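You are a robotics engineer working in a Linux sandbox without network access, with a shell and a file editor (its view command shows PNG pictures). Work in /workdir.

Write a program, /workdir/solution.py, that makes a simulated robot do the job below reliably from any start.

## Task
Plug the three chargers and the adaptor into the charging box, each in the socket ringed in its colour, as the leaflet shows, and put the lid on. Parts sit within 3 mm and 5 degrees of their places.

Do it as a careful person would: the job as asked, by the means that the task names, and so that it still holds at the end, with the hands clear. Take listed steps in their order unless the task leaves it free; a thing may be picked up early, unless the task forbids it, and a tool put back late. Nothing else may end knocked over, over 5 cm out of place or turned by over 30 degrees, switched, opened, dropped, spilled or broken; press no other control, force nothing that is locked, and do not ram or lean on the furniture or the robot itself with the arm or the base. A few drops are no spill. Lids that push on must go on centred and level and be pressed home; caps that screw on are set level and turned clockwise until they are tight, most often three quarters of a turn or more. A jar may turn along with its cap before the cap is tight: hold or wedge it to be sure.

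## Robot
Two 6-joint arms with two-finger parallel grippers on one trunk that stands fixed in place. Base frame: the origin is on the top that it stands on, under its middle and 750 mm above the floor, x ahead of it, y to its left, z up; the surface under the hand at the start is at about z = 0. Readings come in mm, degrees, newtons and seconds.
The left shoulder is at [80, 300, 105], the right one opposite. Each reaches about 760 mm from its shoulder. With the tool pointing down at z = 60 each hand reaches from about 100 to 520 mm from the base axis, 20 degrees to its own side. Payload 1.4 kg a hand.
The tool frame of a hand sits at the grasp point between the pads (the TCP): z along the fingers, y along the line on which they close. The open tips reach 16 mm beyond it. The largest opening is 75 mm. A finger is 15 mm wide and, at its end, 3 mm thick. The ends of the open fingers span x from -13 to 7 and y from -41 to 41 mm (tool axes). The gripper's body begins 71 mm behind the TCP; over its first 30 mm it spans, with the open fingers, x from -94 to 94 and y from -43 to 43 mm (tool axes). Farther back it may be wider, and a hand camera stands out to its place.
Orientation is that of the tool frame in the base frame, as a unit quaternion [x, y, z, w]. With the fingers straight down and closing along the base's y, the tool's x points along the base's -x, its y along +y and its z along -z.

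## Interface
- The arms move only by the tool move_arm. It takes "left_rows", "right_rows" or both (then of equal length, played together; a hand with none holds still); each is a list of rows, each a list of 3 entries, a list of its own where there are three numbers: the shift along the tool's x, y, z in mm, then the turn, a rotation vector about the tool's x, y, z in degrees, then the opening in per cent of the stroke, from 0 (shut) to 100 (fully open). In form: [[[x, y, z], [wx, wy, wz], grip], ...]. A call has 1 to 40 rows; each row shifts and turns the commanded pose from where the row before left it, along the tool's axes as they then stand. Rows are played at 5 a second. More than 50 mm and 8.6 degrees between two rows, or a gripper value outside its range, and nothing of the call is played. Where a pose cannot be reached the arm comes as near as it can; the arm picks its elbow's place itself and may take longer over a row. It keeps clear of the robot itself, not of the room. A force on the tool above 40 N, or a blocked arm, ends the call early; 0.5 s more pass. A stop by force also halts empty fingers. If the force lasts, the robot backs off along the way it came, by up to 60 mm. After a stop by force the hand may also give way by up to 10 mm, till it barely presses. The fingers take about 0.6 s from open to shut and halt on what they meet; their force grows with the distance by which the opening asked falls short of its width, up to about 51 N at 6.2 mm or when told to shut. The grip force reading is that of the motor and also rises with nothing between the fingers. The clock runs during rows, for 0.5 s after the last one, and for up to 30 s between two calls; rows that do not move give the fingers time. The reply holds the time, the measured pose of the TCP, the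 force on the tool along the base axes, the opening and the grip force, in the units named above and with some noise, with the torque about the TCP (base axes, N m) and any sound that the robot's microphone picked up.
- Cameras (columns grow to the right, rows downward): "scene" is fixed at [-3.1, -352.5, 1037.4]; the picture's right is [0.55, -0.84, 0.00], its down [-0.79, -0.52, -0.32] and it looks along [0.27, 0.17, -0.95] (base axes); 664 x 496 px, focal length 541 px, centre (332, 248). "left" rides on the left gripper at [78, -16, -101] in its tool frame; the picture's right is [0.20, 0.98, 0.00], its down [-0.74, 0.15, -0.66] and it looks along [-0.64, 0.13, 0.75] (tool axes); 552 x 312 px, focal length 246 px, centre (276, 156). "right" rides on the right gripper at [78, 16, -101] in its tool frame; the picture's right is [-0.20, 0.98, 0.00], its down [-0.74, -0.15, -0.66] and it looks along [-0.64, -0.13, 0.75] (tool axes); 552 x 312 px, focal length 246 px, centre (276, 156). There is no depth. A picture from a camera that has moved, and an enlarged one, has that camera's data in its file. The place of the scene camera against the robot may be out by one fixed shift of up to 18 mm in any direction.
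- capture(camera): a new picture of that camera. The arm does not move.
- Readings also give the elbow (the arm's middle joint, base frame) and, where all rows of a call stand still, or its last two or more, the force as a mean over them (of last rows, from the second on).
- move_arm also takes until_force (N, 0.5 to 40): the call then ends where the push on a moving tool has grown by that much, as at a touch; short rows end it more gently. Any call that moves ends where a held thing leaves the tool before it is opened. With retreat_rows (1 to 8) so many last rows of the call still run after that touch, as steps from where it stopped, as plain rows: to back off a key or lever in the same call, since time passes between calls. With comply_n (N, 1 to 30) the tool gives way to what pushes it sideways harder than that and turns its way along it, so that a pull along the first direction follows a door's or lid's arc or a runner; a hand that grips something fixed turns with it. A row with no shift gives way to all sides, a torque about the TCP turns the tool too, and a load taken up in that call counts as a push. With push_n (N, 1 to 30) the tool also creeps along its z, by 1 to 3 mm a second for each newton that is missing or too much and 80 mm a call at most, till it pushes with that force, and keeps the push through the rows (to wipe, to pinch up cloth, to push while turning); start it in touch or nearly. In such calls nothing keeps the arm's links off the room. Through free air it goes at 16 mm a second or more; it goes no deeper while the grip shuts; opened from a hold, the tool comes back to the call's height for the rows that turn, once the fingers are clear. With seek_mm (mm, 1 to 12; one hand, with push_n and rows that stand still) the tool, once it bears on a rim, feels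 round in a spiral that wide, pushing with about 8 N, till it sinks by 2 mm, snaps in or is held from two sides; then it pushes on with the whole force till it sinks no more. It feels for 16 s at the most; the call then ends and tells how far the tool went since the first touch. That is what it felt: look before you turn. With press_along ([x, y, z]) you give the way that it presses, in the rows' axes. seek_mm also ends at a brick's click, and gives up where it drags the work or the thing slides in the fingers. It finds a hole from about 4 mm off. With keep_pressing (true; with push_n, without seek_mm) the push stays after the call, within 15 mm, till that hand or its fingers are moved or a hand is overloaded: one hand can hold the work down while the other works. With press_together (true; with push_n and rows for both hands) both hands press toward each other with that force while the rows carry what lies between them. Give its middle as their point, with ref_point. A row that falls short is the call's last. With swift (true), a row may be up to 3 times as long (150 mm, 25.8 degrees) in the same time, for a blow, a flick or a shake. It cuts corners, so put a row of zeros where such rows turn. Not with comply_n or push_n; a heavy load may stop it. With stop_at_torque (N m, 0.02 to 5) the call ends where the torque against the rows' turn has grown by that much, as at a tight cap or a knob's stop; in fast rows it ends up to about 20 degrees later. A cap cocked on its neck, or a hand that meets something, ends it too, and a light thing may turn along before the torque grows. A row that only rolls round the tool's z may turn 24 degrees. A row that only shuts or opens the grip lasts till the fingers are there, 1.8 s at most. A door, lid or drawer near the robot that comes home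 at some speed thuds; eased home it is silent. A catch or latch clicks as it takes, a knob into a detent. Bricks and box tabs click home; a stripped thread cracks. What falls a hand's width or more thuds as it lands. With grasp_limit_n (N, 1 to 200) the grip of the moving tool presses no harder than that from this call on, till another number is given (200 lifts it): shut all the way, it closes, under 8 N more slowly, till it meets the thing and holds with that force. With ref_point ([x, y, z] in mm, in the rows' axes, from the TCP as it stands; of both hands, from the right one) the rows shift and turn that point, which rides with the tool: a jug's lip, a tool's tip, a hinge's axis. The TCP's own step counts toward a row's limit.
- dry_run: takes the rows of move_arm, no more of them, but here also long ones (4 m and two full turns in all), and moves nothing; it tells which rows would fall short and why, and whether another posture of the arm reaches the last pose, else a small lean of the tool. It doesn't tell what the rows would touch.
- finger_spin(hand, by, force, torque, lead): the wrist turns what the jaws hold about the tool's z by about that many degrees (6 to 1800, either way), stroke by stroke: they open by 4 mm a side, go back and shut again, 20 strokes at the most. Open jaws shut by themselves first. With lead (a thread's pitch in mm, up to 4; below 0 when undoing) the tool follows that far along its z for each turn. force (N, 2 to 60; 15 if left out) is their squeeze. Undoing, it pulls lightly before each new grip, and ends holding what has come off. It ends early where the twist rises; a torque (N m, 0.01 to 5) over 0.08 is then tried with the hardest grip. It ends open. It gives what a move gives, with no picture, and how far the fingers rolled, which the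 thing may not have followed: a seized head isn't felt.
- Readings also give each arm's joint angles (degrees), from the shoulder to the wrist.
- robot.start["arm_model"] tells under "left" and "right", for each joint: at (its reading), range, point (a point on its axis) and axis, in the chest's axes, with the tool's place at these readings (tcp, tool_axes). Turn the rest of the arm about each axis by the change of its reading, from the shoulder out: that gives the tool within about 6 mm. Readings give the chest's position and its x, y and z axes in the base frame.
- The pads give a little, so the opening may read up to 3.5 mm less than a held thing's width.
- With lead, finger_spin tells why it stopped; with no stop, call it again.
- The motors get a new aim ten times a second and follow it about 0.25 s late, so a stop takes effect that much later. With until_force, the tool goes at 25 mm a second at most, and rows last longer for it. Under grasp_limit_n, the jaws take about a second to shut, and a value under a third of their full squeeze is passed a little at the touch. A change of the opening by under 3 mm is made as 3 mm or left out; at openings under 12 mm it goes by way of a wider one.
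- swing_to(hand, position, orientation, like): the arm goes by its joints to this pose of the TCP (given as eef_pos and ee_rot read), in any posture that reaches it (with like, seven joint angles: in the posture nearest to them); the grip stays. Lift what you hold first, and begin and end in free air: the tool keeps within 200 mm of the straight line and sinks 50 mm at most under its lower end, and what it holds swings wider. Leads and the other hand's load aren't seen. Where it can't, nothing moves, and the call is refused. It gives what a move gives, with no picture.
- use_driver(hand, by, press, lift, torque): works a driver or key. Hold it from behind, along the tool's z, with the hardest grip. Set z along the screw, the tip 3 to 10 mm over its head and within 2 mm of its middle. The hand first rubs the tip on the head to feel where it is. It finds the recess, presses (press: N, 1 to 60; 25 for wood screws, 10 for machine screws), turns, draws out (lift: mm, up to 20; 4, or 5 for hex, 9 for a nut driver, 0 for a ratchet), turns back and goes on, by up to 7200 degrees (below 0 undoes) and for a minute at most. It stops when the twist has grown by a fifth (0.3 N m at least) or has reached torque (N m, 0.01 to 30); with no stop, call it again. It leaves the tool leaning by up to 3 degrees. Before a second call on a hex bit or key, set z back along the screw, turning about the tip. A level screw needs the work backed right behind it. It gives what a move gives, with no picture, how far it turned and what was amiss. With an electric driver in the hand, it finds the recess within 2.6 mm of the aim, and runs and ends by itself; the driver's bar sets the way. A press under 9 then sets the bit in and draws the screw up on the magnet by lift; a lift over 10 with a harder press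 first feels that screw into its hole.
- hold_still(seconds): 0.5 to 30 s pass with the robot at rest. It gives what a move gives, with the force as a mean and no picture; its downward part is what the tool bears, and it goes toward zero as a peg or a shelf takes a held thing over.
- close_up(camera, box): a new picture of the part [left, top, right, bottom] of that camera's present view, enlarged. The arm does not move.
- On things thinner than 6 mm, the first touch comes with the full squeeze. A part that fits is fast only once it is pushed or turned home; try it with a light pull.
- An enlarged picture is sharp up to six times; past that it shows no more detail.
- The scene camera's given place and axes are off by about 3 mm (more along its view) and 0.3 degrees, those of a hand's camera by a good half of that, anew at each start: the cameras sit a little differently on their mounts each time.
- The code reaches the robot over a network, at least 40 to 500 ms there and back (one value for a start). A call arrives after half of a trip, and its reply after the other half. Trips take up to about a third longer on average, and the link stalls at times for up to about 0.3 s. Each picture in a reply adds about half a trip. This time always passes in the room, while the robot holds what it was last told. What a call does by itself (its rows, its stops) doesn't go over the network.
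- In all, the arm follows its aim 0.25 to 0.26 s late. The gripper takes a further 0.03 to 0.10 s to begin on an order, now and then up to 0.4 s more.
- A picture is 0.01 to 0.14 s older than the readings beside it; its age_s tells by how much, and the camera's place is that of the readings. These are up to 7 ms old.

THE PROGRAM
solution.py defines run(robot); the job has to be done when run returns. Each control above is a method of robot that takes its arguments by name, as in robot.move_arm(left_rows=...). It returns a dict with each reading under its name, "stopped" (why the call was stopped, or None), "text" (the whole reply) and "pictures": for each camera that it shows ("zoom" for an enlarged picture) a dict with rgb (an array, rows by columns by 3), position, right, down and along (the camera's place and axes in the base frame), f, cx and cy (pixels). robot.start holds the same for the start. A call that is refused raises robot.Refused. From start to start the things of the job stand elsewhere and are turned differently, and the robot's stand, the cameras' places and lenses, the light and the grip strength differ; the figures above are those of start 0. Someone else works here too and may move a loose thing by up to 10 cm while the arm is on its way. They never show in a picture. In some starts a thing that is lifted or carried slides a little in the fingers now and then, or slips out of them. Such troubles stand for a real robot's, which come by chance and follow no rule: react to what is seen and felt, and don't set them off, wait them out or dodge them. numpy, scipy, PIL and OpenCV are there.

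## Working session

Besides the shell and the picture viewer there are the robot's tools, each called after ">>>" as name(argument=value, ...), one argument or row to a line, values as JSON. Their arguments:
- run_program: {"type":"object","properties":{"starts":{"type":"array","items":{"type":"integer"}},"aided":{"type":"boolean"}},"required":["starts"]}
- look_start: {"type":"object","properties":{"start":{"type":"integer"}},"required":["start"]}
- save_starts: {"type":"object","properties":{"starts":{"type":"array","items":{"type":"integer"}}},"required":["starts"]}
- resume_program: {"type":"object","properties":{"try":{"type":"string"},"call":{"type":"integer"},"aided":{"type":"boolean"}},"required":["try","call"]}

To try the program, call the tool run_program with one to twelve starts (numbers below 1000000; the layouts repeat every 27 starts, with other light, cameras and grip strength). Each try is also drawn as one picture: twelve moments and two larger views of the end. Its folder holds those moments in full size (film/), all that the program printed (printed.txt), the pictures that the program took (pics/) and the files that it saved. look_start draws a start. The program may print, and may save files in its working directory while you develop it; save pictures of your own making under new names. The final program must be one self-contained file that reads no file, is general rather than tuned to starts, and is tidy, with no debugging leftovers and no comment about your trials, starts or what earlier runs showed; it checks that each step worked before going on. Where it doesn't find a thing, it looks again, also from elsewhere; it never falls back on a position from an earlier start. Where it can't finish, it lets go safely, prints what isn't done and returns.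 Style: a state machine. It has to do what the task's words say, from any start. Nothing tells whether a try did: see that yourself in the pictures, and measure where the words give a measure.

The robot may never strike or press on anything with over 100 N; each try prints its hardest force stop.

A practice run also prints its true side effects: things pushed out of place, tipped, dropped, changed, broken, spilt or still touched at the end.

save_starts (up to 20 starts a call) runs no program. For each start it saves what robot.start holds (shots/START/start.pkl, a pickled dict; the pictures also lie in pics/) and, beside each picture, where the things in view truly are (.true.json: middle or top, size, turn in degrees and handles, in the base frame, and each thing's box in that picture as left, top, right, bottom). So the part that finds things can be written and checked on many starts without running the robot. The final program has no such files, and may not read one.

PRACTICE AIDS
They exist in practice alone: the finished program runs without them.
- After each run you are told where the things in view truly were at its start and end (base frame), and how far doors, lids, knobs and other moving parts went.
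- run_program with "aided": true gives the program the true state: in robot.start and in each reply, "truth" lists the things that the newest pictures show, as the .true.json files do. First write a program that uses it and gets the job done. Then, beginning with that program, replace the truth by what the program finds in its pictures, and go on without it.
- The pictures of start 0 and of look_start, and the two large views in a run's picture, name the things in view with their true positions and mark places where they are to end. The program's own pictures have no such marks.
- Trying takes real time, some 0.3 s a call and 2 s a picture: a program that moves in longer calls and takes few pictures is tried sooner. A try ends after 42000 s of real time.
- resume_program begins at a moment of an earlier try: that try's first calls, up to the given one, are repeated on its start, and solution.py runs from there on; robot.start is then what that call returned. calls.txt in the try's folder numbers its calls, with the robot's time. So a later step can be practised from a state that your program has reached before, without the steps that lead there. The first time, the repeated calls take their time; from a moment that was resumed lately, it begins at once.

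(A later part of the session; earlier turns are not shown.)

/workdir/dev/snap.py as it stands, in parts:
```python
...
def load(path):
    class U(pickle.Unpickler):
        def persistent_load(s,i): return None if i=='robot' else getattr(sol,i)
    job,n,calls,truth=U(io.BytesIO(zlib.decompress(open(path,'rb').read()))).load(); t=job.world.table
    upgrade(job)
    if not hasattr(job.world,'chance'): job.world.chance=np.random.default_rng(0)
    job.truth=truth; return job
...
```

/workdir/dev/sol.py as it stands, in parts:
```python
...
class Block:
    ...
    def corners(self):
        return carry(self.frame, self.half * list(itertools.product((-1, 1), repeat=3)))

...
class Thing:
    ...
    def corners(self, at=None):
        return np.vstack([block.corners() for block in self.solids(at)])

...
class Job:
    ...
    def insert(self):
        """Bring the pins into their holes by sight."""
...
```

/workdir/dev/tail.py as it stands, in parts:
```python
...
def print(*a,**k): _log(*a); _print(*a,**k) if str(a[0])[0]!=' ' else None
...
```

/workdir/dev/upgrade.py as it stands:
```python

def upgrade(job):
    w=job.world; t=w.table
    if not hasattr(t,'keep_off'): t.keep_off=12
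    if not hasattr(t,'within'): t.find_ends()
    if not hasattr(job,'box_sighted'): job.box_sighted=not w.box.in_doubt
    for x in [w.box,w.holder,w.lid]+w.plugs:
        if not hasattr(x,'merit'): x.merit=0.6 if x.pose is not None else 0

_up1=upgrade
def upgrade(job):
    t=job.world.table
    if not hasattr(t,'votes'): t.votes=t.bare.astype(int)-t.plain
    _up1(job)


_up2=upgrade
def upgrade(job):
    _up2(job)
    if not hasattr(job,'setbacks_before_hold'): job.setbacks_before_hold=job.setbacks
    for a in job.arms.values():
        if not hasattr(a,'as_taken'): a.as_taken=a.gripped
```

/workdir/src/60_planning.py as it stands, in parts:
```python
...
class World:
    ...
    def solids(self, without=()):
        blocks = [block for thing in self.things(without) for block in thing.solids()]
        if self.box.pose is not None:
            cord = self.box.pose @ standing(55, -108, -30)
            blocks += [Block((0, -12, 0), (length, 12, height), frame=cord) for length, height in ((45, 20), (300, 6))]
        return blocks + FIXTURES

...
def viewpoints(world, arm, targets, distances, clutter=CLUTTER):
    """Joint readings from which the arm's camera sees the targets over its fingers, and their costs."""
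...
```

>>> run_program(
  starts=[110,214,230,240,421,431,437,446,420,422,423,425],
  aided=true,
)

```text
start 110: the program ran to its end; ended at 426 s after 292 calls; force stops 0; side effects: none; picture: runs/077_start110/film.png
truly, at the start (base frame, mm): pink charger middle [1.0, -572.0, 14.0], turned -163.0 degrees; grey adaptor middle [354.0, -307.0, 20.0], turned -57.0 degrees; charging box lid middle [257.0, -83.0, 18.0], turned -7.0 degrees; leaflet middle [510.0, 291.0, 133.0], turned -90.0 degrees; leaflet middle [544.0, -280.0, 133.0], turned -90.0 degrees; charging box middle [220.0, -320.0, 41.0], turned -90.0 degrees; camera body middle [287.0, 134.0, 18.0], turned -78.0 degrees; camera bracket middle [306.0, 488.0, 9.0], turned -96.0 degrees; battery cover middle [300.0, 50.0, 8.0], turned -105.0 degrees; steel thumb nut middle [175.0, 150.0, 8.0], turned 90.0 degrees; charging box cord middle [493.0, -548.0, 21.0]; charger holder middle [264.0, -553.0, 14.0], turned -90.0 degrees; camera battery middle [180.0, 60.0, 14.0], turned -15.0 degrees; charging box plug middle [637.0, -620.0, 160.0], turned -90.0 degrees
truly, at the end (base frame, mm): blue charger middle [277.0, -638.0, 13.0], turned 63.0 degrees; black charger middle [156.0, -498.0, 17.0], turned -98.0 degrees; pink charger middle [1.0, -572.0, 14.0], turned -163.0 degrees; grey adaptor middle [354.0, -307.0, 20.0], turned -57.0 degrees; charging box lid middle [221.0, -312.0, 94.0], turned -90.0 degrees; charging box middle [220.0, -320.0, 41.0], turned -90.0 degrees; camera bracket middle [306.0, 488.0, 9.0], turned -96.0 degrees; charger holder middle [264.0, -553.0, 14.0], turned -90.0 degrees; leaflet middle [544.0, -280.0, 133.0], turned -90.0 degrees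; steel thumb nut middle [175.0, 150.0, 8.0], turned 90.0 degrees; charging box cord middle [493.0, -548.0, 21.0]; leaflet middle [510.0, 291.0, 133.0], turned -90.0 degrees; camera body middle [287.0, 134.0, 18.0], turned -78.0 degrees; camera battery middle [180.0, 60.0, 14.0], turned -15.0 degrees
setback check_lid the lid does not lie centred and flat on the box; setback inspect the lid part is not where it was; setback inspect the lid part is not where it was; setback inspect the lid part is not where it was; setback inspect the lid part is not where it was; setback inspect the lid part is not where it was; setback inspect the lid part is not where it was; setback inspect the lid part is not where it was; setback inspect the lid part is not where it was; setback inspect the lid part is not where it was; setback inspect the lid part is not where it was; setback inspect the lid part is not where it was; setback inspect the lid part is not where it was; setback inspect the lid part is not where it was; setback inspect the lid part is not where it was; setback inspect the lid part is not where it was; setback inspect the lid part is not where it was; setback inspect the lid part is not where it was; setback inspect the lid part is not where it was; setback inspect the lid part is not where it was; setback inspect the lid part is not where it was; Giving up: the lid part is not where it was.
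Not done: the lid part.

start 214: the program ran to its end; ended at 277 s after 172 calls; force stops 0; side effects: none; picture: runs/077_start214/film.png
truly, at the start (base frame, mm): blue charger middle [125.0, -120.0, 13.0], turned -175.0 degrees; black charger middle [294.0, -309.0, 17.0], turned 51.0 degrees; pink charger middle [316.0, 162.0, 14.0], turned 10.0 degrees; grey adaptor middle [356.0, -1.0, 20.0], turned 56.0 degrees; charging box lid middle [255.0, 279.0, 18.0], turned -1.0 degrees; charging box cord middle [493.0, -198.0, 21.0]; battery cover middle [300.0, 400.0, 8.0], turned -105.0 degrees; charger holder middle [261.0, -197.0, 14.0], turned -87.0 degrees; camera body middle [287.0, 484.0, 18.0], turned -78.0 degrees; leaflet middle [542.0, 90.0, 133.0], turned -89.0 degrees; camera battery middle [180.0, 410.0, 14.0], turned -15.0 degrees; steel thumb nut middle [175.0, 500.0, 8.0], turned 90.0 degrees; charging box middle [220.0, 30.0, 41.0], turned -90.0 degrees; leaflet middle [509.0, 640.0, 133.0], turned -90.0 degrees
truly, at the end (base frame, mm): blue charger middle [125.0, -120.0, 13.0], turned -175.0 degrees; black charger middle [294.0, -309.0, 17.0], turned 51.0 degrees; pink charger middle [316.0, 162.0, 14.0], turned 10.0 degrees; grey adaptor middle [356.0, -1.0, 20.0], turned 56.0 degrees; charging box lid middle [220.0, 30.0, 94.0], turned -90.0 degrees; camera battery middle [180.0, 410.0, 14.0], turned -15.0 degrees; camera body middle [287.0, 484.0, 18.0], turned -78.0 degrees; battery cover middle [300.0, 400.0, 8.0], turned -105.0 degrees; charger holder middle [261.0, -197.0, 14.0], turned -87.0 degrees; charging box cord middle [493.0, -198.0, 21.0]; leaflet middle [509.0, 640.0, 133.0], turned -90.0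 degrees; charging box plug middle [637.0, -270.0, 160.0], turned -90.0 degrees; charging box middle [220.0, 30.0, 41.0], turned -90.0 degrees
setback check_lid the lid does not lie centred and flat on the box;

start 230: the program ran to its end; ended at 267 s after 189 calls; force stops 0; side effects: none; picture: runs/077_start230/film.png
truly, at the start (base frame, mm): blue charger middle [392.0, -413.0, 13.0], turned 135.0 degrees; pink charger middle [385.0, -309.0, 14.0], turned -105.0 degrees; grey adaptor middle [132.0, -647.0, 25.0], turned 58.0 degrees; charging box lid middle [245.0, -87.0, 18.0], turned -12.0 degrees; leaflet middle [559.0, 290.0, 133.0], turned -90.0 degrees; charging box middle [270.0, -320.0, 41.0], turned -90.0 degrees; leaflet middle [598.0, -290.0, 133.0], turned -90.0 degrees; camera body middle [337.0, 134.0, 18.0], turned -78.0 degrees; camera bracket middle [356.0, 488.0, 9.0], turned -96.0 degrees; steel thumb nut middle [225.0, 150.0, 8.0], turned 90.0 degrees; battery cover middle [350.0, 50.0, 8.0], turned -105.0 degrees; camera battery middle [230.0, 60.0, 14.0], turned -15.0 degrees; charging box cord middle [543.0, -548.0, 21.0]; charger holder middle [259.0, -585.0, 14.0], turned -89.0 degrees; charging box plug middle [687.0, -620.0, 160.0], turned -90.0 degrees
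truly, at the end (base frame, mm): blue charger middle [392.0, -413.0, 13.0], turned 135.0 degrees; pink charger middle [385.0, -309.0, 14.0], turned -105.0 degrees; grey adaptor middle [132.0, -647.0, 25.0], turned 58.0 degrees; charging box lid middle [269.0, -321.0, 94.0], turned 90.0 degrees; charging box middle [270.0, -320.0, 41.0], turned -90.0 degrees; camera bracket middle [356.0, 488.0, 9.0], turned -96.0 degrees; charger holder middle [259.0, -585.0, 14.0], turned -89.0 degrees; leaflet middle [598.0, -290.0, 133.0], turned -90.0 degrees; charging box cord middle [543.0, -548.0, 21.0]; camera body middle [337.0, 134.0, 18.0], turned -78.0 degrees; leaflet middle [559.0, 290.0, 133.0], turned -90.0 degrees; camera battery middle [230.0, 60.0, 14.0], turned -15.0 degrees

start 240: the program ran to its end; ended at 311 s after 170 calls; force stops 0; side effects: none; picture: runs/077_start240/film.png
truly, at the start (base frame, mm): blue charger middle [404.0, -4.0, 13.0], turned 81.0 degrees; black charger middle [123.0, 54.0, 17.0], turned -157.0 degrees; pink charger middle [38.0, -126.0, 14.0], turned -3.0 degrees; grey adaptor middle [275.0, -258.0, 20.0], turned 45.0 degrees; charging box lid middle [307.0, 341.0, 18.0], turned -5.0 degrees; battery cover middle [350.0, 450.0, 8.0], turned -105.0 degrees; charger holder middle [320.0, -155.0, 14.0], turned -90.0 degrees; leaflet middle [599.0, 200.0, 133.0], turned -91.0 degrees; charging box cord middle [543.0, -148.0, 21.0]; charging box middle [270.0, 80.0, 41.0], turned -90.0 degrees; camera body middle [337.0, 534.0, 18.0], turned -78.0 degrees; charging box plug middle [687.0, -220.0, 160.0], turned -90.0 degrees; steel thumb nut middle [225.0, 550.0, 8.0], turned 90.0 degrees; leaflet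 middle [559.0, 690.0, 133.0], turned -90.0 degrees
truly, at the end (base frame, mm): blue charger middle [404.0, -4.0, 13.0], turned 81.0 degrees; black charger middle [123.0, 54.0, 17.0], turned -157.0 degrees; pink charger middle [38.0, -126.0, 14.0], turned -3.0 degrees; grey adaptor middle [275.0, -258.0, 20.0], turned 45.0 degrees; charging box lid middle [270.0, 79.0, 94.0], turned -90.0 degrees; camera battery middle [230.0, 460.0, 14.0], turned -15.0 degrees; battery cover middle [350.0, 450.0, 8.0], turned -105.0 degrees; camera body middle [337.0, 534.0, 18.0], turned -78.0 degrees; charger holder middle [320.0, -155.0, 14.0], turned -90.0 degrees; charging box cord middle [543.0, -148.0, 21.0]; charging box middle [270.0, 80.0, 41.0], turned -90.0 degrees; leaflet middle [559.0, 690.0, 133.0], turned -90.0 degrees
setback check_lid the lid does not lie centred and flat on the box;

start 421: the program ran to its end; ended at 483 s after 299 calls; force stops 0; side effects: none; picture: runs/077_start421/film.png
truly, at the start (base frame, mm): blue charger middle [386.0, -555.0, 35.0], turned 180.0 degrees; black charger middle [64.0, -599.0, 17.0], turned -27.0 degrees; pink charger middle [346.0, -271.0, 14.0], turned 76.0 degrees; charging box lid middle [261.0, -80.0, 18.0], turned -13.0 degrees; leaflet middle [509.0, 290.0, 133.0], turned -90.0 degrees; leaflet middle [530.0, -226.0, 133.0], turned -91.0 degrees; charging box middle [220.0, -320.0, 41.0], turned -90.0 degrees; camera body middle [287.0, 134.0, 18.0], turned -78.0 degrees; camera bracket middle [306.0, 488.0, 9.0], turned -96.0 degrees; battery cover middle [300.0, 50.0, 8.0], turned -105.0 degrees; charging box cord middle [493.0, -548.0, 21.0]; charger holder middle [270.0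, -555.0, 14.0], turned -90.0 degrees; camera battery middle [180.0, 60.0, 14.0], turned -15.0 degrees
truly, at the end (base frame, mm): blue charger middle [386.0, -555.0, 35.0], turned 180.0 degrees; black charger middle [64.0, -599.0, 17.0], turned -27.0 degrees; pink charger middle [346.0, -271.0, 14.0], turned 76.0 degrees; grey adaptor middle [240.0, -555.0, 36.0], turned 180.0 degrees; charging box lid middle [228.0, -320.0, 94.0], turned -90.0 degrees; charging box middle [220.0, -320.0, 41.0], turned -90.0 degrees; camera bracket middle [306.0, 488.0, 9.0], turned -96.0 degrees; charger holder middle [270.0, -555.0, 14.0], turned -90.0 degrees; leaflet middle [530.0, -226.0, 133.0], turned -91.0 degrees; charging box cord middle [493.0, -548.0, 21.0]; leaflet middle [509.0, 290.0, 133.0], turned -90.0 degrees; camera body middle [287.0, 134.0, 18.0], turned -78.0 degrees; camera battery middle [180.0, 60.0, 14.0], turned -15.0 degrees
setback check_lid the lid does not lie centred and flat on the box; setback inspect the lid part is not where it was; setback inspect the lid part is not where it was; setback inspect the lid part is not where it was; setback inspect the lid part is not where it was; setback inspect the lid part is not where it was; setback inspect the lid part is not where it was; setback inspect the lid part is not where it was; setback inspect the lid part is not where it was; setback inspect the lid part is not where it was; setback inspect the lid part is not where it was; setback inspect the lid part is not where it was; setback inspect the lid part is not where it was; setback inspect the lid part is not where it was; setback inspect the lid part is not where it was; setback inspect the lid part is not where it was; setback inspect the lid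 part is not where it was; setback inspect the lid part is not where it was; setback inspect the lid part is not where it was; setback inspect the lid part is not where it was; setback inspect the lid part is not where it was; Giving up: the lid part is not where it was.
Not done: the lid part.

start 431: the program ran to its end; ended at 286 s after 169 calls; force stops 0; side effects: none; picture: runs/077_start431/film.png
truly, at the start (base frame, mm): blue charger middle [135.0, -604.0, 13.0], turned 178.0 degrees; black charger middle [417.0, -464.0, 17.0], turned -51.0 degrees; pink charger middle [236.0, -591.0, 14.0], turned 31.0 degrees; grey adaptor middle [99.0, -509.0, 20.0], turned -144.0 degrees; charging box lid middle [253.0, -181.0, 18.0], turned 11.0 degrees; camera bracket middle [356.0, 388.0, 9.0], turned -96.0 degrees; leaflet middle [559.0, 190.0, 133.0], turned -90.0 degrees; wrist cuff middle [235.0, 340.0, 44.0], turned -82.0 degrees; leaflet middle [576.0, -385.0, 133.0], turned -90.0 degrees; charging box middle [270.0, -420.0, 41.0], turned -90.0 degrees; battery cover middle [350.0, -50.0, 8.0], turned -105.0 degrees; camera body middle [337.0, 34.0, 18.0], turned -78.0 degrees; steel thumb nut middle [225.0, 50.0, 8.0], turned 90.0 degrees; camera battery middle [230.0, -40.0, 14.0], turned -15.0 degrees; charger holder middle [320.0, -655.0, 14.0], turned -90.0 degrees; charging box cord middle [543.0, -648.0, 21.0]
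truly, at the end (base frame, mm): blue charger middle [135.0, -604.0, 13.0], turned 178.0 degrees; black charger middle [417.0, -464.0, 17.0], turned -51.0 degrees; pink charger middle [236.0, -591.0, 14.0], turned 31.0 degrees; grey adaptor middle [99.0, -509.0, 20.0], turned -144.0 degrees; charging box lid middle [270.0, -420.0, 94.0], turned -90.0 degrees; charging box middle [270.0, -420.0, 41.0], turned -90.0 degrees; marker block middle [240.0, 435.0, 16.0], turned -100.0 degrees; wrist cuff middle [235.0, 340.0, 44.0], turned -82.0 degrees; camera bracket middle [356.0, 388.0, 9.0], turned -96.0 degrees; leaflet middle [576.0, -385.0, 133.0], turned -90.0 degrees; charger holder middle [320.0, -655.0, 14.0], turned -90.0 degrees; camera battery middle [230.0, -40.0, 14.0], turned -15.0 degrees; battery cover middle [350.0, -50.0, 8.0], turned -105.0 degrees; charging box cord middle [543.0, -648.0, 21.0]; steel thumb nut middle [225.0, 50.0, 8.0], turned 90.0 degrees
setback check_lid the lid does not lie centred and flat on the box;

start 437: the program ran to its end; ended at 429 s after 245 calls; force stops 0; side effects: none; picture: runs/077_start437/film.png
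truly, at the start (base frame, mm): blue charger middle [333.0, -147.0, 35.0], turned 171.0 degrees; black charger middle [259.0, -268.0, 17.0], turned -7.0 degrees; pink charger middle [268.0, -136.0, 37.0], turned 171.0 degrees; grey adaptor middle [440.0, 69.0, 20.0], turned -49.0 degrees; charging box lid middle [293.0, 330.0, 18.0], turned -171.0 degrees; battery cover middle [350.0, 450.0, 8.0], turned -105.0 degrees; charging box cord middle [543.0, -148.0, 21.0]; leaflet middle [594.0, 120.0, 133.0], turned -90.0 degrees; charging box middle [270.0, 80.0, 41.0], turned -90.0 degrees; camera body middle [337.0, 534.0, 18.0], turned -78.0 degrees; charger holder middle [218.0, -128.0, 14.0], turned -99.0 degrees; charging box plug middle [687.0, -220.0, 160.0], turned -90.0 degrees; leaflet middle [559.0, 690.0, 133.0], turned -90.0 degrees
truly, at the end (base frame, mm): blue charger middle [333.0, -147.0, 35.0], turned 171.0 degrees; black charger middle [259.0, -268.0, 17.0], turned -7.0 degrees; pink charger middle [268.0, -136.0, 37.0], turned 171.0 degrees; grey adaptor middle [440.0, 69.0, 20.0], turned -49.0 degrees; charging box lid middle [270.0, 81.0, 94.0], turned 90.0 degrees; camera battery middle [230.0, 460.0, 14.0], turned -15.0 degrees; steel thumb nut middle [225.0, 550.0, 8.0], turned 90.0 degrees; battery cover middle [350.0, 450.0, 8.0], turned -105.0 degrees; camera body middle [337.0, 534.0, 18.0], turned -78.0 degrees; charger holder middle [218.0, -128.0, 14.0], turned -99.0 degrees; charging box cord middle [543.0, -148.0, 21.0]; charging box middle [270.0, 80.0, 41.0], turned -90.0 degrees; leaflet middle [559.0, 690.0, 133.0], turned -90.0 degrees
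setback take the lid part is not where it was; setback take the left arm was stopped in row 5 (left hand): the held thing left the tool; the commanded pose is now the measured one; setback withdraw the lid part has slipped out; setback check_lid the lid does not lie centred and flat on the box; setback take the left arm was stopped in row 5 (left hand): the held thing left the tool; the commanded pose is now the measured one; setback withdraw the lid part has slipped out;

start 446: the program ran to its end; ended at 174 s after 110 calls; force stops 0; side effects: none; picture: runs/077_start446/film.png
truly, at the start (base frame, mm): blue charger middle [392.0, -413.0, 13.0], turned 135.0 degrees; black charger middle [134.0, -435.0, 17.0], turned -40.0 degrees; pink charger middle [385.0, -309.0, 14.0], turned -105.0 degrees; grey adaptor middle [132.0, -647.0, 25.0], turned 58.0 degrees; charging box lid middle [245.0, -87.0, 18.0], turned -12.0 degrees; leaflet middle [559.0, 290.0, 133.0], turned -90.0 degrees; charging box middle [270.0, -320.0, 41.0], turned -90.0 degrees; leaflet middle [598.0, -290.0, 133.0], turned -90.0 degrees; camera body middle [337.0, 134.0, 18.0], turned -78.0 degrees; camera bracket middle [356.0, 488.0, 9.0], turned -96.0 degrees; steel thumb nut middle [225.0, 150.0, 8.0], turned 90.0 degrees; battery cover middle [350.0, 50.0, 8.0], turned -105.0 degrees; camera battery middle [230.0, 60.0, 14.0], turned -15.0 degrees; charging box cord middle [543.0, -548.0, 21.0]; charger holder middle [259.0, -585.0, 14.0], turned -89.0 degrees
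truly, at the end (base frame, mm): blue charger middle [392.0, -413.0, 13.0], turned 135.0 degrees; pink charger middle [385.0, -309.0, 14.0], turned -105.0 degrees; grey adaptor middle [132.0, -647.0, 25.0], turned 58.0 degrees; charging box lid middle [270.0, -319.0, 94.0], turned 90.0 degrees; charging box middle [270.0, -320.0, 41.0], turned -90.0 degrees; camera bracket middle [356.0, 488.0, 9.0], turned -96.0 degrees; charger holder middle [259.0, -585.0, 14.0], turned -89.0 degrees; steel thumb nut middle [225.0, 150.0, 8.0], turned 90.0 degrees; leaflet middle [598.0, -290.0, 133.0], turned -90.0 degrees; charging box cord middle [543.0, -548.0, 21.0]; camera body middle [337.0, 134.0, 18.0], turned -78.0 degrees; leaflet middle [559.0, 290.0, 133.0], turned -90.0 degrees; camera battery middle [230.0, 60.0, 14.0], turned -15.0 degrees
setback take the lid part is not where it was;

start 420: the program ran to its end; ended at 341 s after 176 calls; force stops 0; side effects: none; picture: runs/077_start420/film.png
truly, at the start (base frame, mm): blue charger middle [388.0, 137.0, 13.0], turned -39.0 degrees; black charger middle [177.0, -211.0, 19.0], turned 99.0 degrees; pink charger middle [294.0, -101.0, 14.0], turned 120.0 degrees; grey adaptor middle [365.0, -268.0, 20.0], turned 83.0 degrees; charging box lid middle [255.0, 307.0, 18.0], turned 4.0 degrees; battery cover middle [350.0, 450.0, 8.0], turned -105.0 degrees; charger holder middle [320.0, -155.0, 14.0], turned -90.0 degrees; charging box cord middle [543.0, -148.0, 21.0]; leaflet middle [585.0, 119.0, 133.0], turned -90.0 degrees; charging box middle [270.0, 80.0, 41.0], turned -90.0 degrees; camera body middle [337.0, 534.0, 18.0], turned -78.0 degrees; leaflet middle [559.0, 690.0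, 133.0], turned -90.0 degrees
truly, at the end (base frame, mm): blue charger middle [388.0, 137.0, 13.0], turned -39.0 degrees; black charger middle [177.0, -211.0, 19.0], turned 99.0 degrees; pink charger middle [294.0, -101.0, 14.0], turned 120.0 degrees; grey adaptor middle [365.0, -268.0, 20.0], turned 83.0 degrees; charging box lid middle [270.0, 80.0, 94.0], turned -90.0 degrees; camera battery middle [230.0, 460.0, 14.0], turned -15.0 degrees; battery cover middle [350.0, 450.0, 8.0], turned -105.0 degrees; camera body middle [337.0, 534.0, 18.0], turned -78.0 degrees; charger holder middle [320.0, -155.0, 14.0], turned -90.0 degrees; charging box cord middle [543.0, -148.0, 21.0]; charging box middle [270.0, 80.0, 41.0], turned -90.0 degrees; leaflet middle [559.0, 690.0, 133.0], turned -90.0 degrees
setback take the lid part is not where it was; setback check_lid the lid does not lie centred and flat on the box;

start 422: the program ran to its end; ended at 317 s after 190 calls; force stops 0; side effects: none; picture: runs/077_start422/film.png
truly, at the start (base frame, mm): blue charger middle [209.0, -100.0, 13.0], turned -108.0 degrees; black charger middle [124.0, -87.0, 17.0], turned 118.0 degrees; pink charger middle [111.0, 54.0, 14.0], turned 112.0 degrees; grey adaptor middle [275.0, -280.0, 20.0], turned -180.0 degrees; charging box lid middle [273.0, 310.0, 18.0], turned 4.0 degrees; charger holder middle [320.0, -155.0, 14.0], turned -90.0 degrees; battery cover middle [350.0, 450.0, 8.0], turned -105.0 degrees; charging box cord middle [543.0, -148.0, 21.0]; leaflet middle [577.0, 127.0, 133.0], turned -91.0 degrees; charging box middle [270.0, 80.0, 41.0], turned -90.0 degrees; camera body middle [337.0, 534.0, 18.0], turned -78.0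 degrees; steel thumb nut middle [225.0, 550.0, 8.0], turned 90.0 degrees; leaflet middle [559.0, 690.0, 133.0], turned -90.0 degrees
truly, at the end (base frame, mm): blue charger middle [209.0, -100.0, 13.0], turned -108.0 degrees; black charger middle [124.0, -87.0, 17.0], turned 118.0 degrees; pink charger middle [111.0, 54.0, 14.0], turned 112.0 degrees; grey adaptor middle [275.0, -280.0, 20.0], turned -180.0 degrees; charging box lid middle [270.0, 79.0, 94.0], turned -90.0 degrees; camera battery middle [230.0, 460.0, 14.0], turned -15.0 degrees; steel thumb nut middle [225.0, 550.0, 8.0], turned 90.0 degrees; camera body middle [337.0, 534.0, 18.0], turned -78.0 degrees; battery cover middle [350.0, 450.0, 8.0], turned -105.0 degrees; charger holder middle [320.0, -155.0, 14.0], turned -90.0 degrees; charging box cord middle [543.0, -148.0, 21.0]; leaflet middle [559.0, 690.0, 133.0], turned -90.0 degrees; charging box middle [270.0, 80.0, 41.0], turned -90.0 degrees
setback check_lid the lid does not lie centred and flat on the box;

start 423: the program ran to its end; ended at 544 s after 307 calls; force stops 0; side effects: none; picture: runs/077_start423/film.png
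truly, at the start (base frame, mm): blue charger middle [101.0, -568.0, 13.0], turned -95.0 degrees; black charger middle [52.0, -450.0, 17.0], turned -11.0 degrees; pink charger middle [434.0, -409.0, 14.0], turned 73.0 degrees; grey adaptor middle [363.0, -668.0, 20.0], turned 153.0 degrees; charging box lid middle [282.0, -77.0, 18.0], turned 12.0 degrees; leaflet middle [559.0, 290.0, 133.0], turned -90.0 degrees; charging box middle [270.0, -320.0, 41.0], turned -90.0 degrees; camera body middle [337.0, 134.0, 18.0], turned -78.0 degrees; leaflet middle [601.0, -295.0, 133.0], turned -90.0 degrees; camera bracket middle [356.0, 488.0, 9.0], turned -96.0 degrees; steel thumb nut middle [225.0, 150.0, 8.0], turned 90.0 degrees; battery cover middle [350.0, 50.0, 8.0], turned -105.0 degrees; charger holder middle [320.0, -555.0, 14.0], turned -90.0 degrees; camera battery middle [230.0, 60.0, 14.0], turned -15.0 degrees; charging box cord middle [543.0, -548.0, 21.0]; charging box plug middle [687.0, -620.0, 160.0], turned -90.0 degrees
truly, at the end (base frame, mm): blue charger middle [101.0, -568.0, 13.0], turned -95.0 degrees; black charger middle [52.0, -450.0, 17.0], turned -11.0 degrees; pink charger middle [434.0, -409.0, 14.0], turned 73.0 degrees; grey adaptor middle [363.0, -668.0, 20.0], turned 153.0 degrees; charging box lid middle [270.0, -320.0, 94.0], turned 90.0 degrees; wrist cuff middle [235.0, 440.0, 44.0], turned -82.0 degrees; charging box middle [270.0, -320.0, 41.0], turned -90.0 degrees; camera bracket middle [356.0, 488.0, 9.0], turned -96.0 degrees; charger holder middle [320.0, -555.0, 14.0], turned -90.0 degrees; steel thumb nut middle [225.0, 150.0, 8.0], turned 90.0 degrees; leaflet middle [601.0, -295.0, 133.0], turned -90.0 degrees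; charging box cord middle [543.0, -548.0, 21.0]; camera body middle [337.0, 134.0, 18.0], turned -78.0 degrees; leaflet middle [559.0, 290.0, 133.0], turned -90.0 degrees; camera battery middle [230.0, 60.0, 14.0], turned -15.0 degrees
setback check_lid the lid does not lie centred and flat on the box; setback check_lid the lid does not lie centred and flat on the box;

start 425: the program ran to its end; ended at 318 s after 185 calls; force stops 0; side effects: none; picture: runs/077_start425/film.png
truly, at the start (base frame, mm): blue charger middle [417.0, -1.0, 13.0], turned 74.0 degrees; black charger middle [142.0, 38.0, 17.0], turned 88.0 degrees; pink charger middle [285.0, -95.0, 14.0], turned -121.0 degrees; grey adaptor middle [239.0, -277.0, 20.0], turned 41.0 degrees; charging box lid middle [251.0, 300.0, 18.0], turned -2.0 degrees; battery cover middle [350.0, 450.0, 8.0], turned -105.0 degrees; charger holder middle [320.0, -155.0, 14.0], turned -90.0 degrees; charging box cord middle [543.0, -148.0, 21.0]; leaflet middle [593.0, 139.0, 133.0], turned -91.0 degrees; camera battery middle [230.0, 460.0, 14.0], turned -15.0 degrees; charging box middle [270.0, 80.0, 41.0], turned -90.0 degrees; camera body middle [337.0, 534.0, 18.0], turned -78.0 degrees; leaflet middle [559.0, 690.0, 133.0], turned -90.0 degrees
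truly, at the end (base frame, mm): blue charger middle [417.0, -1.0, 13.0], turned 74.0 degrees; black charger middle [142.0, 38.0, 17.0], turned 88.0 degrees; pink charger middle [285.0, -95.0, 14.0], turned -121.0 degrees; grey adaptor middle [239.0, -277.0, 20.0], turned 41.0 degrees; charging box lid middle [265.0, 80.0, 97.0], turned -90.0 degrees; camera battery middle [230.0, 460.0, 14.0], turned -15.0 degrees; battery cover middle [350.0, 450.0, 8.0], turned -105.0 degrees; camera body middle [337.0, 534.0, 18.0], turned -78.0 degrees; charger holder middle [320.0, -155.0, 14.0], turned -90.0 degrees; charging box cord middle [543.0, -148.0, 21.0]; charging box middle [270.0, 80.0, 41.0], turned -90.0 degrees; leaflet middle [559.0, 690.0, 133.0], turned -90.0 degrees
setback check_lid the lid does not lie centred and flat on the box;
```

```bash
cd /workdir; for d in runs/077_*; do echo "## $d"; grep -E "OFFSET|OVERLOOK|lid_miss" $d/log.txt | cut -c1-130; done
```

```text
## runs/077_start110
[87]    OVERLOOK box [ 3.9 -7.  -5.8]
[91] OFFSET (0, 7)
[119]    lid_miss [ 0.5  0.3 -0.3  0.2] [221.0, -313.0, 94.0] [220.0, -320.0, 41.0]
[128]    lid_miss [ 0.  -0.3 -1.   0. ] [221.0, -312.0, 94.0] [220.0, -320.0, 41.0]
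[131]    OVERLOOK lid seen [0.3 7.4 0. ] true [1. 8. 0.] err [-0.7 -0.6  0. ]
## runs/077_start214
[35]    OVERLOOK box [-0.6 -0.2  1.9]
[38] OFFSET (7, 0)
[62]    lid_miss [0.6 0.6 3.7 6. ] [226.0, 31.0, 98.0] [220.0, 30.0, 41.0]
[73]    lid_miss [0.6 1.2 3.7 5.9] [226.0, 31.0, 98.0] [220.0, 30.0, 41.0]
[85]    lid_miss [ 0.5 -1.   0.5  3. ] [227.0, 29.0, 94.0] [220.0, 30.0, 41.0]
[94]    lid_miss [ 0.2 -0.5 -0.3  0.9] [227.0, 29.0, 94.0] [220.0, 30.0, 41.0]
[97]    OVERLOOK lid seen [ 7.2 -0.5 -0.4] true [ 7. -1.  0.] err [ 0.2  0.5 -0.4]
[132]    OVERLOOK box [-6.9  1.9  1.5]
[160]    lid_miss [ 0.3 -0.9 -0.1  1.9] [219.0, 30.0, 94.0] [220.0, 30.0, 41.0]
[169]    lid_miss [-0.7 -0.3 -0.9  1.5] [220.0, 30.0, 94.0] [220.0, 30.0, 41.0]
[172]    OVERLOOK lid seen [-0.1 -0.2 -0.5] true [0. 0. 0.] err [-0.1 -0.2 -0.5]
## runs/077_start230
[121]    OVERLOOK box [-9.3 15.5 13.2]
[124] OFFSET (0, 4.5)
[151]    lid_miss [ 0.6 -0.7  2.3  3.7] [270.0, -314.0, 97.0] [270.0, -320.0, 41.0]
[160]    lid_miss [ 0.2 -3.3  2.5  5.4] [269.0, -317.0, 97.0] [270.0, -320.0, 41.0]
[169]    lid_miss [-0.  -6.  -0.9  3.6] [269.0, -320.0, 94.0] [270.0, -320.0, 41.0]
[178]    lid_miss [-0.3 -6.5 -0.7  0.3] [269.0, -321.0, 94.0] [270.0, -320.0, 41.0]
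[187]    OVERLOOK lid seen [-0.9 -0.3  0.1] true [-1. -1.  0.] err [0.1 0.7 0.1]
## runs/077_start240
[33]    OVERLOOK box [-0.5 -0.1  0.8]
[37] OFFSET (0, 4.5)
[57]    lid_miss [0.2 0.5 2.8 4.6] [269.0, 86.0, 97.0] [270.0, 80.0, 41.0]
[66]    lid_miss [0.4 0.7 3.3 5.6] [269.0, 86.0, 98.0] [270.0, 80.0, 41.0]
[77]    lid_miss [0.2 1.7 0.3 1.2] [269.0, 87.0, 94.0] [270.0, 80.0, 41.0]
[86]    lid_miss [-0.2  1.9 -0.   1.1] [269.0, 87.0, 94.0] [270.0, 80.0, 41.0]
[89]    OVERLOOK lid seen [-0.1  7.1 -0.3] true [-1.  7.  0.] err [ 0.9  0.1 -0.3]
[123]    OVERLOOK box [ 0.3 -3.3  1.3]
[150]    lid_miss [ 1.2 -2.4  2.8  6.4] [270.0, 77.0, 97.0] [270.0, 80.0, 41.0]
[158]    lid_miss [ 0.1 -0.3  0.4  3.1] [269.0, 79.0, 94.0] [270.0, 80.0, 41.0]
[167]    lid_miss [ 0.6  0.5 -0.4  0.6] [270.0, 79.0, 94.0] [270.0, 80.0, 41.0]
[170]    OVERLOOK lid seen [ 0.2 -0.5 -0.5] true [ 0. -1.  0.] err [ 0.2  0.5 -0.5]
## runs/077_start420
[35]    OVERLOOK box [-0.5 -0.1  2. ]
[39] OFFSET (-7, 0)
[58]    OVERLOOK box [5.5 0.9 1.8]
[85]    lid_miss [ 0.1 -0.3  0.   1.1] [262.0, 80.0, 94.0] [270.0, 80.0, 41.0]
[94]    lid_miss [-0.4  1.4 -0.3  0.4] [262.0, 81.0, 94.0] [270.0, 80.0, 41.0]
[97]    OVERLOOK lid seen [-7.9  0.6 -0.6] true [-8.  1.  0.] err [ 0.1 -0.4 -0.6]
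[136]    OVERLOOK box [6.  1.4 1.9]
[164]    lid_miss [-0.1 -0.8  0.   1.5] [270.0, 80.0, 94.0] [270.0, 80.0, 41.0]
[173]    lid_miss [-0.5 -0.2 -1.   0.2] [270.0, 80.0, 94.0] [270.0, 80.0, 41.0]
[176]    OVERLOOK lid seen [ 0.   0.6 -0.6] true [0. 0. 0.] err [ 0.   0.6 -0.6]
## runs/077_start421
[96]    OVERLOOK box [-4.9 14.7 16.2]
[100] OFFSET (4.5, 0)
[126]    lid_miss [ 1.9  0.5 -0.4  0.7] [227.0, -320.0, 94.0] [220.0, -320.0, 41.0]
[135]    lid_miss [ 2.6  0.4 -0.4  0.3] [228.0, -320.0, 94.0] [220.0, -320.0, 41.0]
[138]    OVERLOOK lid seen [ 7.7  0.3 -0.1] true [8. 0. 0.] err [-0.3  0.3 -0.1]
## runs/077_start422
[42]    OVERLOOK box [-0.5 -0.2  1.9]
[46] OFFSET (4.5, 0)
[74]    lid_miss [ 1.4 -0.2  4.2  6.5] [275.0, 80.0, 98.0] [270.0, 80.0, 41.0]
[85]    lid_miss [2.6 0.1 4.  7.1] [276.0, 80.0, 98.0] [270.0, 80.0, 41.0]
[94]    lid_miss [ 1.2 -1.2  4.   8. ] [275.0, 80.0, 98.0] [270.0, 80.0, 41.0]
[103]    lid_miss [ 0.6 -0.2  2.8  6.7] [275.0, 80.0, 97.0] [270.0, 80.0, 41.0]
[109]    OVERLOOK lid seen [6.4 0.1 0.4] true [5. 0. 3.] err [ 1.4  0.1 -2.6]
[148]    OVERLOOK box [-4.5 -0.3  2.1]
[178]    lid_miss [ 1.8 -0.5 -0.3  1.2] [270.0, 80.0, 94.0] [270.0, 80.0, 41.0]
[187]    lid_miss [ 2.   0.1 -0.4  1. ] [270.0, 79.0, 94.0] [270.0, 80.0, 41.0]
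[190]    OVERLOOK lid seen [ 0.7 -0.5 -0.6] true [ 0. -1.  0.] err [ 0.7  0.5 -0.6]
## runs/077_start423
[55]    OVERLOOK box [ 0.6  0.  -2.4]
[59] OFFSET (-4.5, 0)
[82]    lid_miss [-0.1 -1.2  5.2  6.5] [263.0, -324.0, 100.0] [270.0, -320.0, 41.0]
[92]    lid_miss [ 1.4 -1.7  5.3  6.9] [265.0, -325.0, 100.0] [270.0, -320.0, 41.0]
[103]    lid_miss [-3.1 -3.1 -0.3  2.2] [261.0, -327.0, 94.0] [270.0, -320.0, 41.0]
[112]    lid_miss [-3.3 -3.6 -1.   1.4] [261.0, -327.0, 94.0] [270.0, -320.0, 41.0]
[118]    OVERLOOK lid seen [-9.4 -7.2 -0.2] true [-9. -7.  0.] err [-0.4 -0.2 -0.2]
[155]    OVERLOOK box [ 4.1  2.2 -2.4]
[186]    lid_miss [-1.4  1.6  2.4  4.9] [270.0, -315.0, 97.0] [270.0, -320.0, 41.0]
[197]    lid_miss [-1.1  1.9  2.   4.6] [271.0, -315.0, 97.0] [270.0, -320.0, 41.0]
[207]    lid_miss [-1.3  1.4  1.7  3.4] [271.0, -316.0, 97.0] [270.0, -320.0, 41.0]
[215]    lid_miss [-1.7  1.9  2.7  6.6] [270.0, -316.0, 97.0] [270.0, -320.0, 41.0]
[221]    OVERLOOK lid seen [ 1.5  4.6 -0.3] true [0. 4. 3.] err [ 1.5  0.6 -3.3]
[260]    OVERLOOK box [-1.8 -1.6 -2.5]
[290]    lid_miss [ 1.2 -0.5 -0.6 -0.3] [270.0, -320.0, 94.0] [270.0, -320.0, 41.0]
[299]    lid_miss [ 1.4 -0.5 -0.3  1.1] [270.0, -320.0, 94.0] [270.0, -320.0, 41.0]
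[305]    OVERLOOK lid seen [ 0.2 -0.1 -0.3] true [0. 0. 0.] err [ 0.2 -0.1 -0.3]
## runs/077_start425
[33]    OVERLOOK box [-0.5 -0.1  1.6]
[37] OFFSET (-4.5, 0)
[60]    lid_miss [0.2 0.2 4.8 7.4] [265.0, 81.0, 99.0] [270.0, 80.0, 41.0]
[70]    lid_miss [-0.6 -0.1  5.3  8.4] [265.0, 81.0, 100.0] [270.0, 80.0, 41.0]
[79]    lid_miss [-0.1 -1.1  4.9  7.7] [265.0, 80.0, 99.0] [270.0, 80.0, 41.0]
[87]    lid_miss [-1.   1.2  3.9  4.5] [266.0, 80.0, 97.0] [270.0, 80.0, 41.0]
[90]    OVERLOOK lid seen [-2.3  0.3  0.2] true [-4.  0.  3.] err [ 1.7  0.3 -2.8]
[127]    OVERLOOK box [4.5 1.2 1.5]
[151]    lid_miss [-0.3  0.4  4.7  7.1] [266.0, 82.0, 99.0] [270.0, 80.0, 41.0]
[162]    lid_miss [-1.5  0.8  5.3  8.3] [265.0, 82.0, 100.0] [270.0, 80.0, 41.0]
[173]    lid_miss [-2.2  0.4  5.2  8.6] [264.0, 82.0, 100.0] [270.0, 80.0, 41.0]
[182]    lid_miss [-3.6 -1.4  2.   3.7] [265.0, 80.0, 97.0] [270.0, 80.0, 41.0]
[185]    OVERLOOK lid seen [-2.8 -0.1  0.2] true [-5.  0.  3.] err [ 2.2 -0.1 -2.8]
## runs/077_start431
[41]    OVERLOOK box [-1.3  0.2  3.6]
[46] OFFSET (0, 4.5)
[71]    lid_miss [-0.   3.2 -0.4  1.3] [271.0, -413.0, 94.0] [270.0, -420.0, 41.0]
[80]    lid_miss [-0.6  3.  -0.6  0.7] [270.0, -413.0, 94.0] [270.0, -420.0, 41.0]
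[86]    OVERLOOK lid seen [ 0.4  7.2 -0.4] true [0. 7. 0.] err [ 0.4  0.2 -0.4]
[126]    OVERLOOK box [-1.4 -2.9  3.6]
[152]    lid_miss [ 0.9  0.3 -0.2  1.6] [270.0, -420.0, 94.0] [270.0, -420.0, 41.0]
[161]    lid_miss [ 1.  -0.6 -0.5  0.8] [270.0, -420.0, 94.0] [270.0, -420.0, 41.0]
[167]    OVERLOOK lid seen [ 0.3 -0.5 -0.4] true [0. 0. 0.] err [ 0.3 -0.5 -0.4]
## runs/077_start437
[42]    OVERLOOK box [ 0.1  0.  -0.5]
[46] OFFSET (7, 0)
[64]    OVERLOOK box [-5.6  1.4 -1.1]
[93]    OVERLOOK box [-5.8  1.5 -0.3]
[117]    lid_miss [0.5 0.7 3.5 5.8] [275.0, 80.0, 98.0] [270.0, 80.0, 41.0]
[129]    lid_miss [ 1.6 -0.5 -0.5  1.3] [277.0, 80.0, 94.0] [270.0, 80.0, 41.0]
[138]    lid_miss [ 1.2  0.2 -0.3  0.4] [277.0, 79.0, 94.0] [270.0, 80.0, 41.0]
[141]    OVERLOOK lid seen [ 7.2 -0.4 -0.4] true [ 7. -1.  0.] err [ 0.2  0.6 -0.4]
[207]    OVERLOOK box [-4.8  2.  -0.4]
[233]    lid_miss [-0.2 -0.5 -0.1  1. ] [270.0, 81.0, 94.0] [270.0, 80.0, 41.0]
[242]    lid_miss [-0.3  0.1 -0.4  0.6] [270.0, 81.0, 94.0] [270.0, 80.0, 41.0]
[245]    OVERLOOK lid seen [ 0.   0.5 -0.4] true [0. 1. 0.] err [ 0.  -0.5 -0.4]
## runs/077_start446
[47]    OVERLOOK box [-1.2  0.9  2. ]
[50] OFFSET (0, 4.5)
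[68]    OVERLOOK box [-2.9 -2.6  1.3]
[98]    lid_miss [-0.9 -1.4 -0.7  0.3] [270.0, -319.0, 94.0] [270.0, -320.0, 41.0]
[107]    lid_miss [-1.9 -2.2 -0.8  1.6] [270.0, -319.0, 94.0] [270.0, -320.0, 41.0]
[110]    OVERLOOK lid seen [ 0.7 -0.2 -0.5] true [0. 1. 0.] err [ 0.7 -1.2 -0.5]
```

```bash
cd /workdir && grep -n -A32 "SETBACK the lid does not" runs/077_start110/log.txt | cut -c1-170 | head -50; grep -n "def viewpoints" -A22 src/60_planning.py
```

```text
113:[131] !! SETBACK the lid does not lie centred and flat on the box
114-[131] == withdraw  t=200 real=252
115-[135] == choose  t=206 real=255
116-[135] == inspect  t=206 real=256
117-[136] !! SETBACK the lid part is not where it was
118-[136] == withdraw  t=208 real=257
119-[140] == choose  t=214 real=260
120-[140] == survey  t=214 real=260
121-[143]   fit lid m0.67 sh0.72 st0.89 li0.83 moved [ 0.7  0.8 -6.6] [-0.1  0.1  0.2] err [ 2.   1.2 75.4]
122-[143]   fit lid m0.67 sh0.70 st0.89 li0.83 moved [ 0.1 -0.1 -0.1] [-0. -0. -0.] err [ 2.1  1.  75.3]
123-[143] == choose  t=217 real=263
124-[143] == inspect  t=217 real=264
125-[144] !! SETBACK the lid part is not where it was
126-[144] == withdraw  t=220 real=265
127-[148] == choose  t=225 real=268
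128-[148] == survey  t=225 real=268
129-[151]   fit lid m0.79 sh1.00 st0.90 li0.88 moved [  7.8 -14.3 -16.7] [-0.2 -0.  -0.2] err [  9.9 -13.3  65.3]
130-[151]   fit lid m0.67 sh0.66 st0.89 li0.86 moved [-1.   2.2  1. ] [-0.3 -0.4 -0.2] err [  8.9 -11.   66.3]
131-[151] == choose  t=228 real=271
132-[151] == inspect  t=228 real=271
133-[152] !! SETBACK the lid part is not where it was
134-[152] == withdraw  t=230 real=272
135-[156] == choose  t=236 real=275
136-[156] == survey  t=236 real=275
137-[159]   fit lid m0.75 sh0.85 st0.90 li0.87 moved [ -3.9   5.9 -10.4] [ 0.3 -0.2  0.6] err [ 5.  -5.1 71.6]
138-[159]   fit lid m0.66 sh0.66 st0.89 li0.84 moved [-0.1  1.2  0.1] [-0.5  0.1 -0.3] err [ 4.8 -3.9 71.6]
139-[159] == choose  t=239 real=278
140-[159] == inspect  t=239 real=279
141-[160] !! SETBACK the lid part is not where it was
142-[160] == withdraw  t=242 real=281
143-[164] == choose  t=247 real=284
144-[164] == survey  t=247 real=284
145-[167]   fit lid m0.65 sh0.66 st0.89 li0.84 moved [-2.3  4.  -7.4] [-0.1  0.1  0.1] err [ 2.6  0.1 74.6]
165:def viewpoints(world, arm, targets, distances, clutter=CLUTTER):
166-    """Joint readings from which the arm's camera sees the targets over its fingers, and their costs."""
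167-    point, mount = targets.mean(0), arm.mount()
168-    ray = mount[:3, :3] @ unit((0, -0.3, 1))
169-    tools = np.array([pose(None, point) @ turn("z", yaw) @ turn("y", 180 + tilt) @ pose(None, -mount[:3, 3] - far * ray)
170-                      for yaw in range(0, 360, 15) for tilt in range(-30, 41, 10) for far in distances])
171-    q = arm.solve(tools)
172-    tools, q = tools[joint_margin(q) > 3], q[joint_margin(q) > 3]
173-    if not len(q):
174-        return q, np.zeros(0)
175-    room, height = world.room(arm, q, arm.width(), load=arm.load())
176-    room = np.minimum(room, height - clutter)
177-    eyes = (tools @ mount)[:, :3, 3]
178-    slant = np.degrees(np.arccos(unit(eyes - point)[:, 2]))
179-    blocks = world.solids()
180-    hidden = [np.any([block.hides(eye, targets, 0.5) for block in blocks], 0).mean() for eye in eyes]
181-    costs = (slant / 40) ** 2 + 4 * np.array(hidden) + 15 / np.maximum(room, 1)
182-    safe = room > (15 if arm.sightings else 35)
183-    return q[safe], costs[safe]
184-
185-
186-# ---------------------------------------------------------------- grasps and regrasps
187-
```

```bash
cd /workdir && cat > dev/lidheights.py <<'EOF'
import re,glob,numpy as np
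rows=[]
for f in sorted(glob.glob('runs/*/log.txt')):
    st=None
    for l in open(f):
        m=re.match(r'\[\d+\] == (\w+)',l)
        if m: st=m[1]
        if 'lid_miss' in l and st in('check_lid','cover'):
            g=re.findall(r'\[([^\]]*)\]',l)
            try: v=[float(x) for x in g[1].split()]; lid=eval(g[2]); box=eval(g[3])
            except Exception: continue
            rows.append((st,f,v[-2],v[-1],lid[2],np.hypot(lid[0]-box[0],lid[1]-box[1])))
for st in('check_lid','cover'):
    for name,c in(('seated',lambda r:r[4]<=94.5),('high',lambda r:r[4]>94.5)):
        R=[r for r in rows if r[0]==st and c(r)]; h=np.array([r[2] for r in R]); t=np.array([r[3] for r in R])
        print(st,name,len(R),'mean',np.percentile(h,[0,5,50,95,100]).round(1),'highest',np.percentile(t,[0,5,50,95,100]).round(1))
print([(r[1][5:-8],r[2],r[3]) for r in rows if r[0]=='check_lid' and r[4]<=94.5 and r[2]>0.5])
print([(r[1][5:-8],r[2],r[3],r[4],round(r[5])) for r in rows if r[0]=='check_lid' and r[4]>94.5])
EOF
python3 dev/lidheights.py
cat > /tmp/vp.py <<'EOF'
import sys; sys.path.insert(0,'/workdir/dev')
from snap import *
import glob
for f in ['runs/077_start110/snap_135_inspect.bin']+sorted(glob.glob('runs/077_start421/snap_14*_inspect.bin'))[:1]:
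    job=load(f); lid=job.part; T=lid.solids()[1].corners()[1::2]
    for a in job.arms.values():
        print(f,job.arm.side,a.side,len(a.sightings),[(d,len(viewpoints(job.world,a,T,(d,))[0])) for d in(130,150,170,190,210,240,290)])
EOF
python3 /tmp/vp.py
```

```text
check_lid seated 104 mean [-1.2 -1.  -0.3  0.2  0.5] highest [-0.2 -0.1  1.   2.3  3.2]
check_lid high 5 mean [2.  2.1 2.7 3.7 3.9] highest [3.7 3.9 4.6 6.7 6.7]
cover seated 109 mean [-0.9 -0.5 -0.1  0.5  0.8] highest [-0.3  0.1  1.   2.2  3.6]
cover high 36 mean [0.6 1.4 3.4 5.3 5.3] highest [1.1 1.5 5.6 8.3 8.6]
[]
[('075_start446', 2.7, 4.6, 97.0, 3), ('077_start422', 2.8, 6.7, 97.0, 5), ('077_start423', 2.7, 6.6, 97.0, 4), ('077_start425', 3.9, 4.5, 97.0, 4), ('077_start425', 2.0, 3.7, 97.0, 5)]
runs/077_start110/snap_135_inspect.bin right left 0 [(130, 0), (150, 0), (170, 0), (190, 0), (210, 0), (240, 0), (290, 0)]
runs/077_start110/snap_135_inspect.bin right right 6 [(130, 0), (150, 34), (170, 18), (190, 10), (210, 3), (240, 0), (290, 0)]
runs/077_start421/snap_142_inspect.bin right left 0 [(130, 0), (150, 0), (170, 0), (190, 0), (210, 0), (240, 0), (290, 0)]
runs/077_start421/snap_142_inspect.bin right right 6 [(130, 0), (150, 52), (170, 24), (190, 14), (210, 4), (240, 0), (290, 0)]
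```

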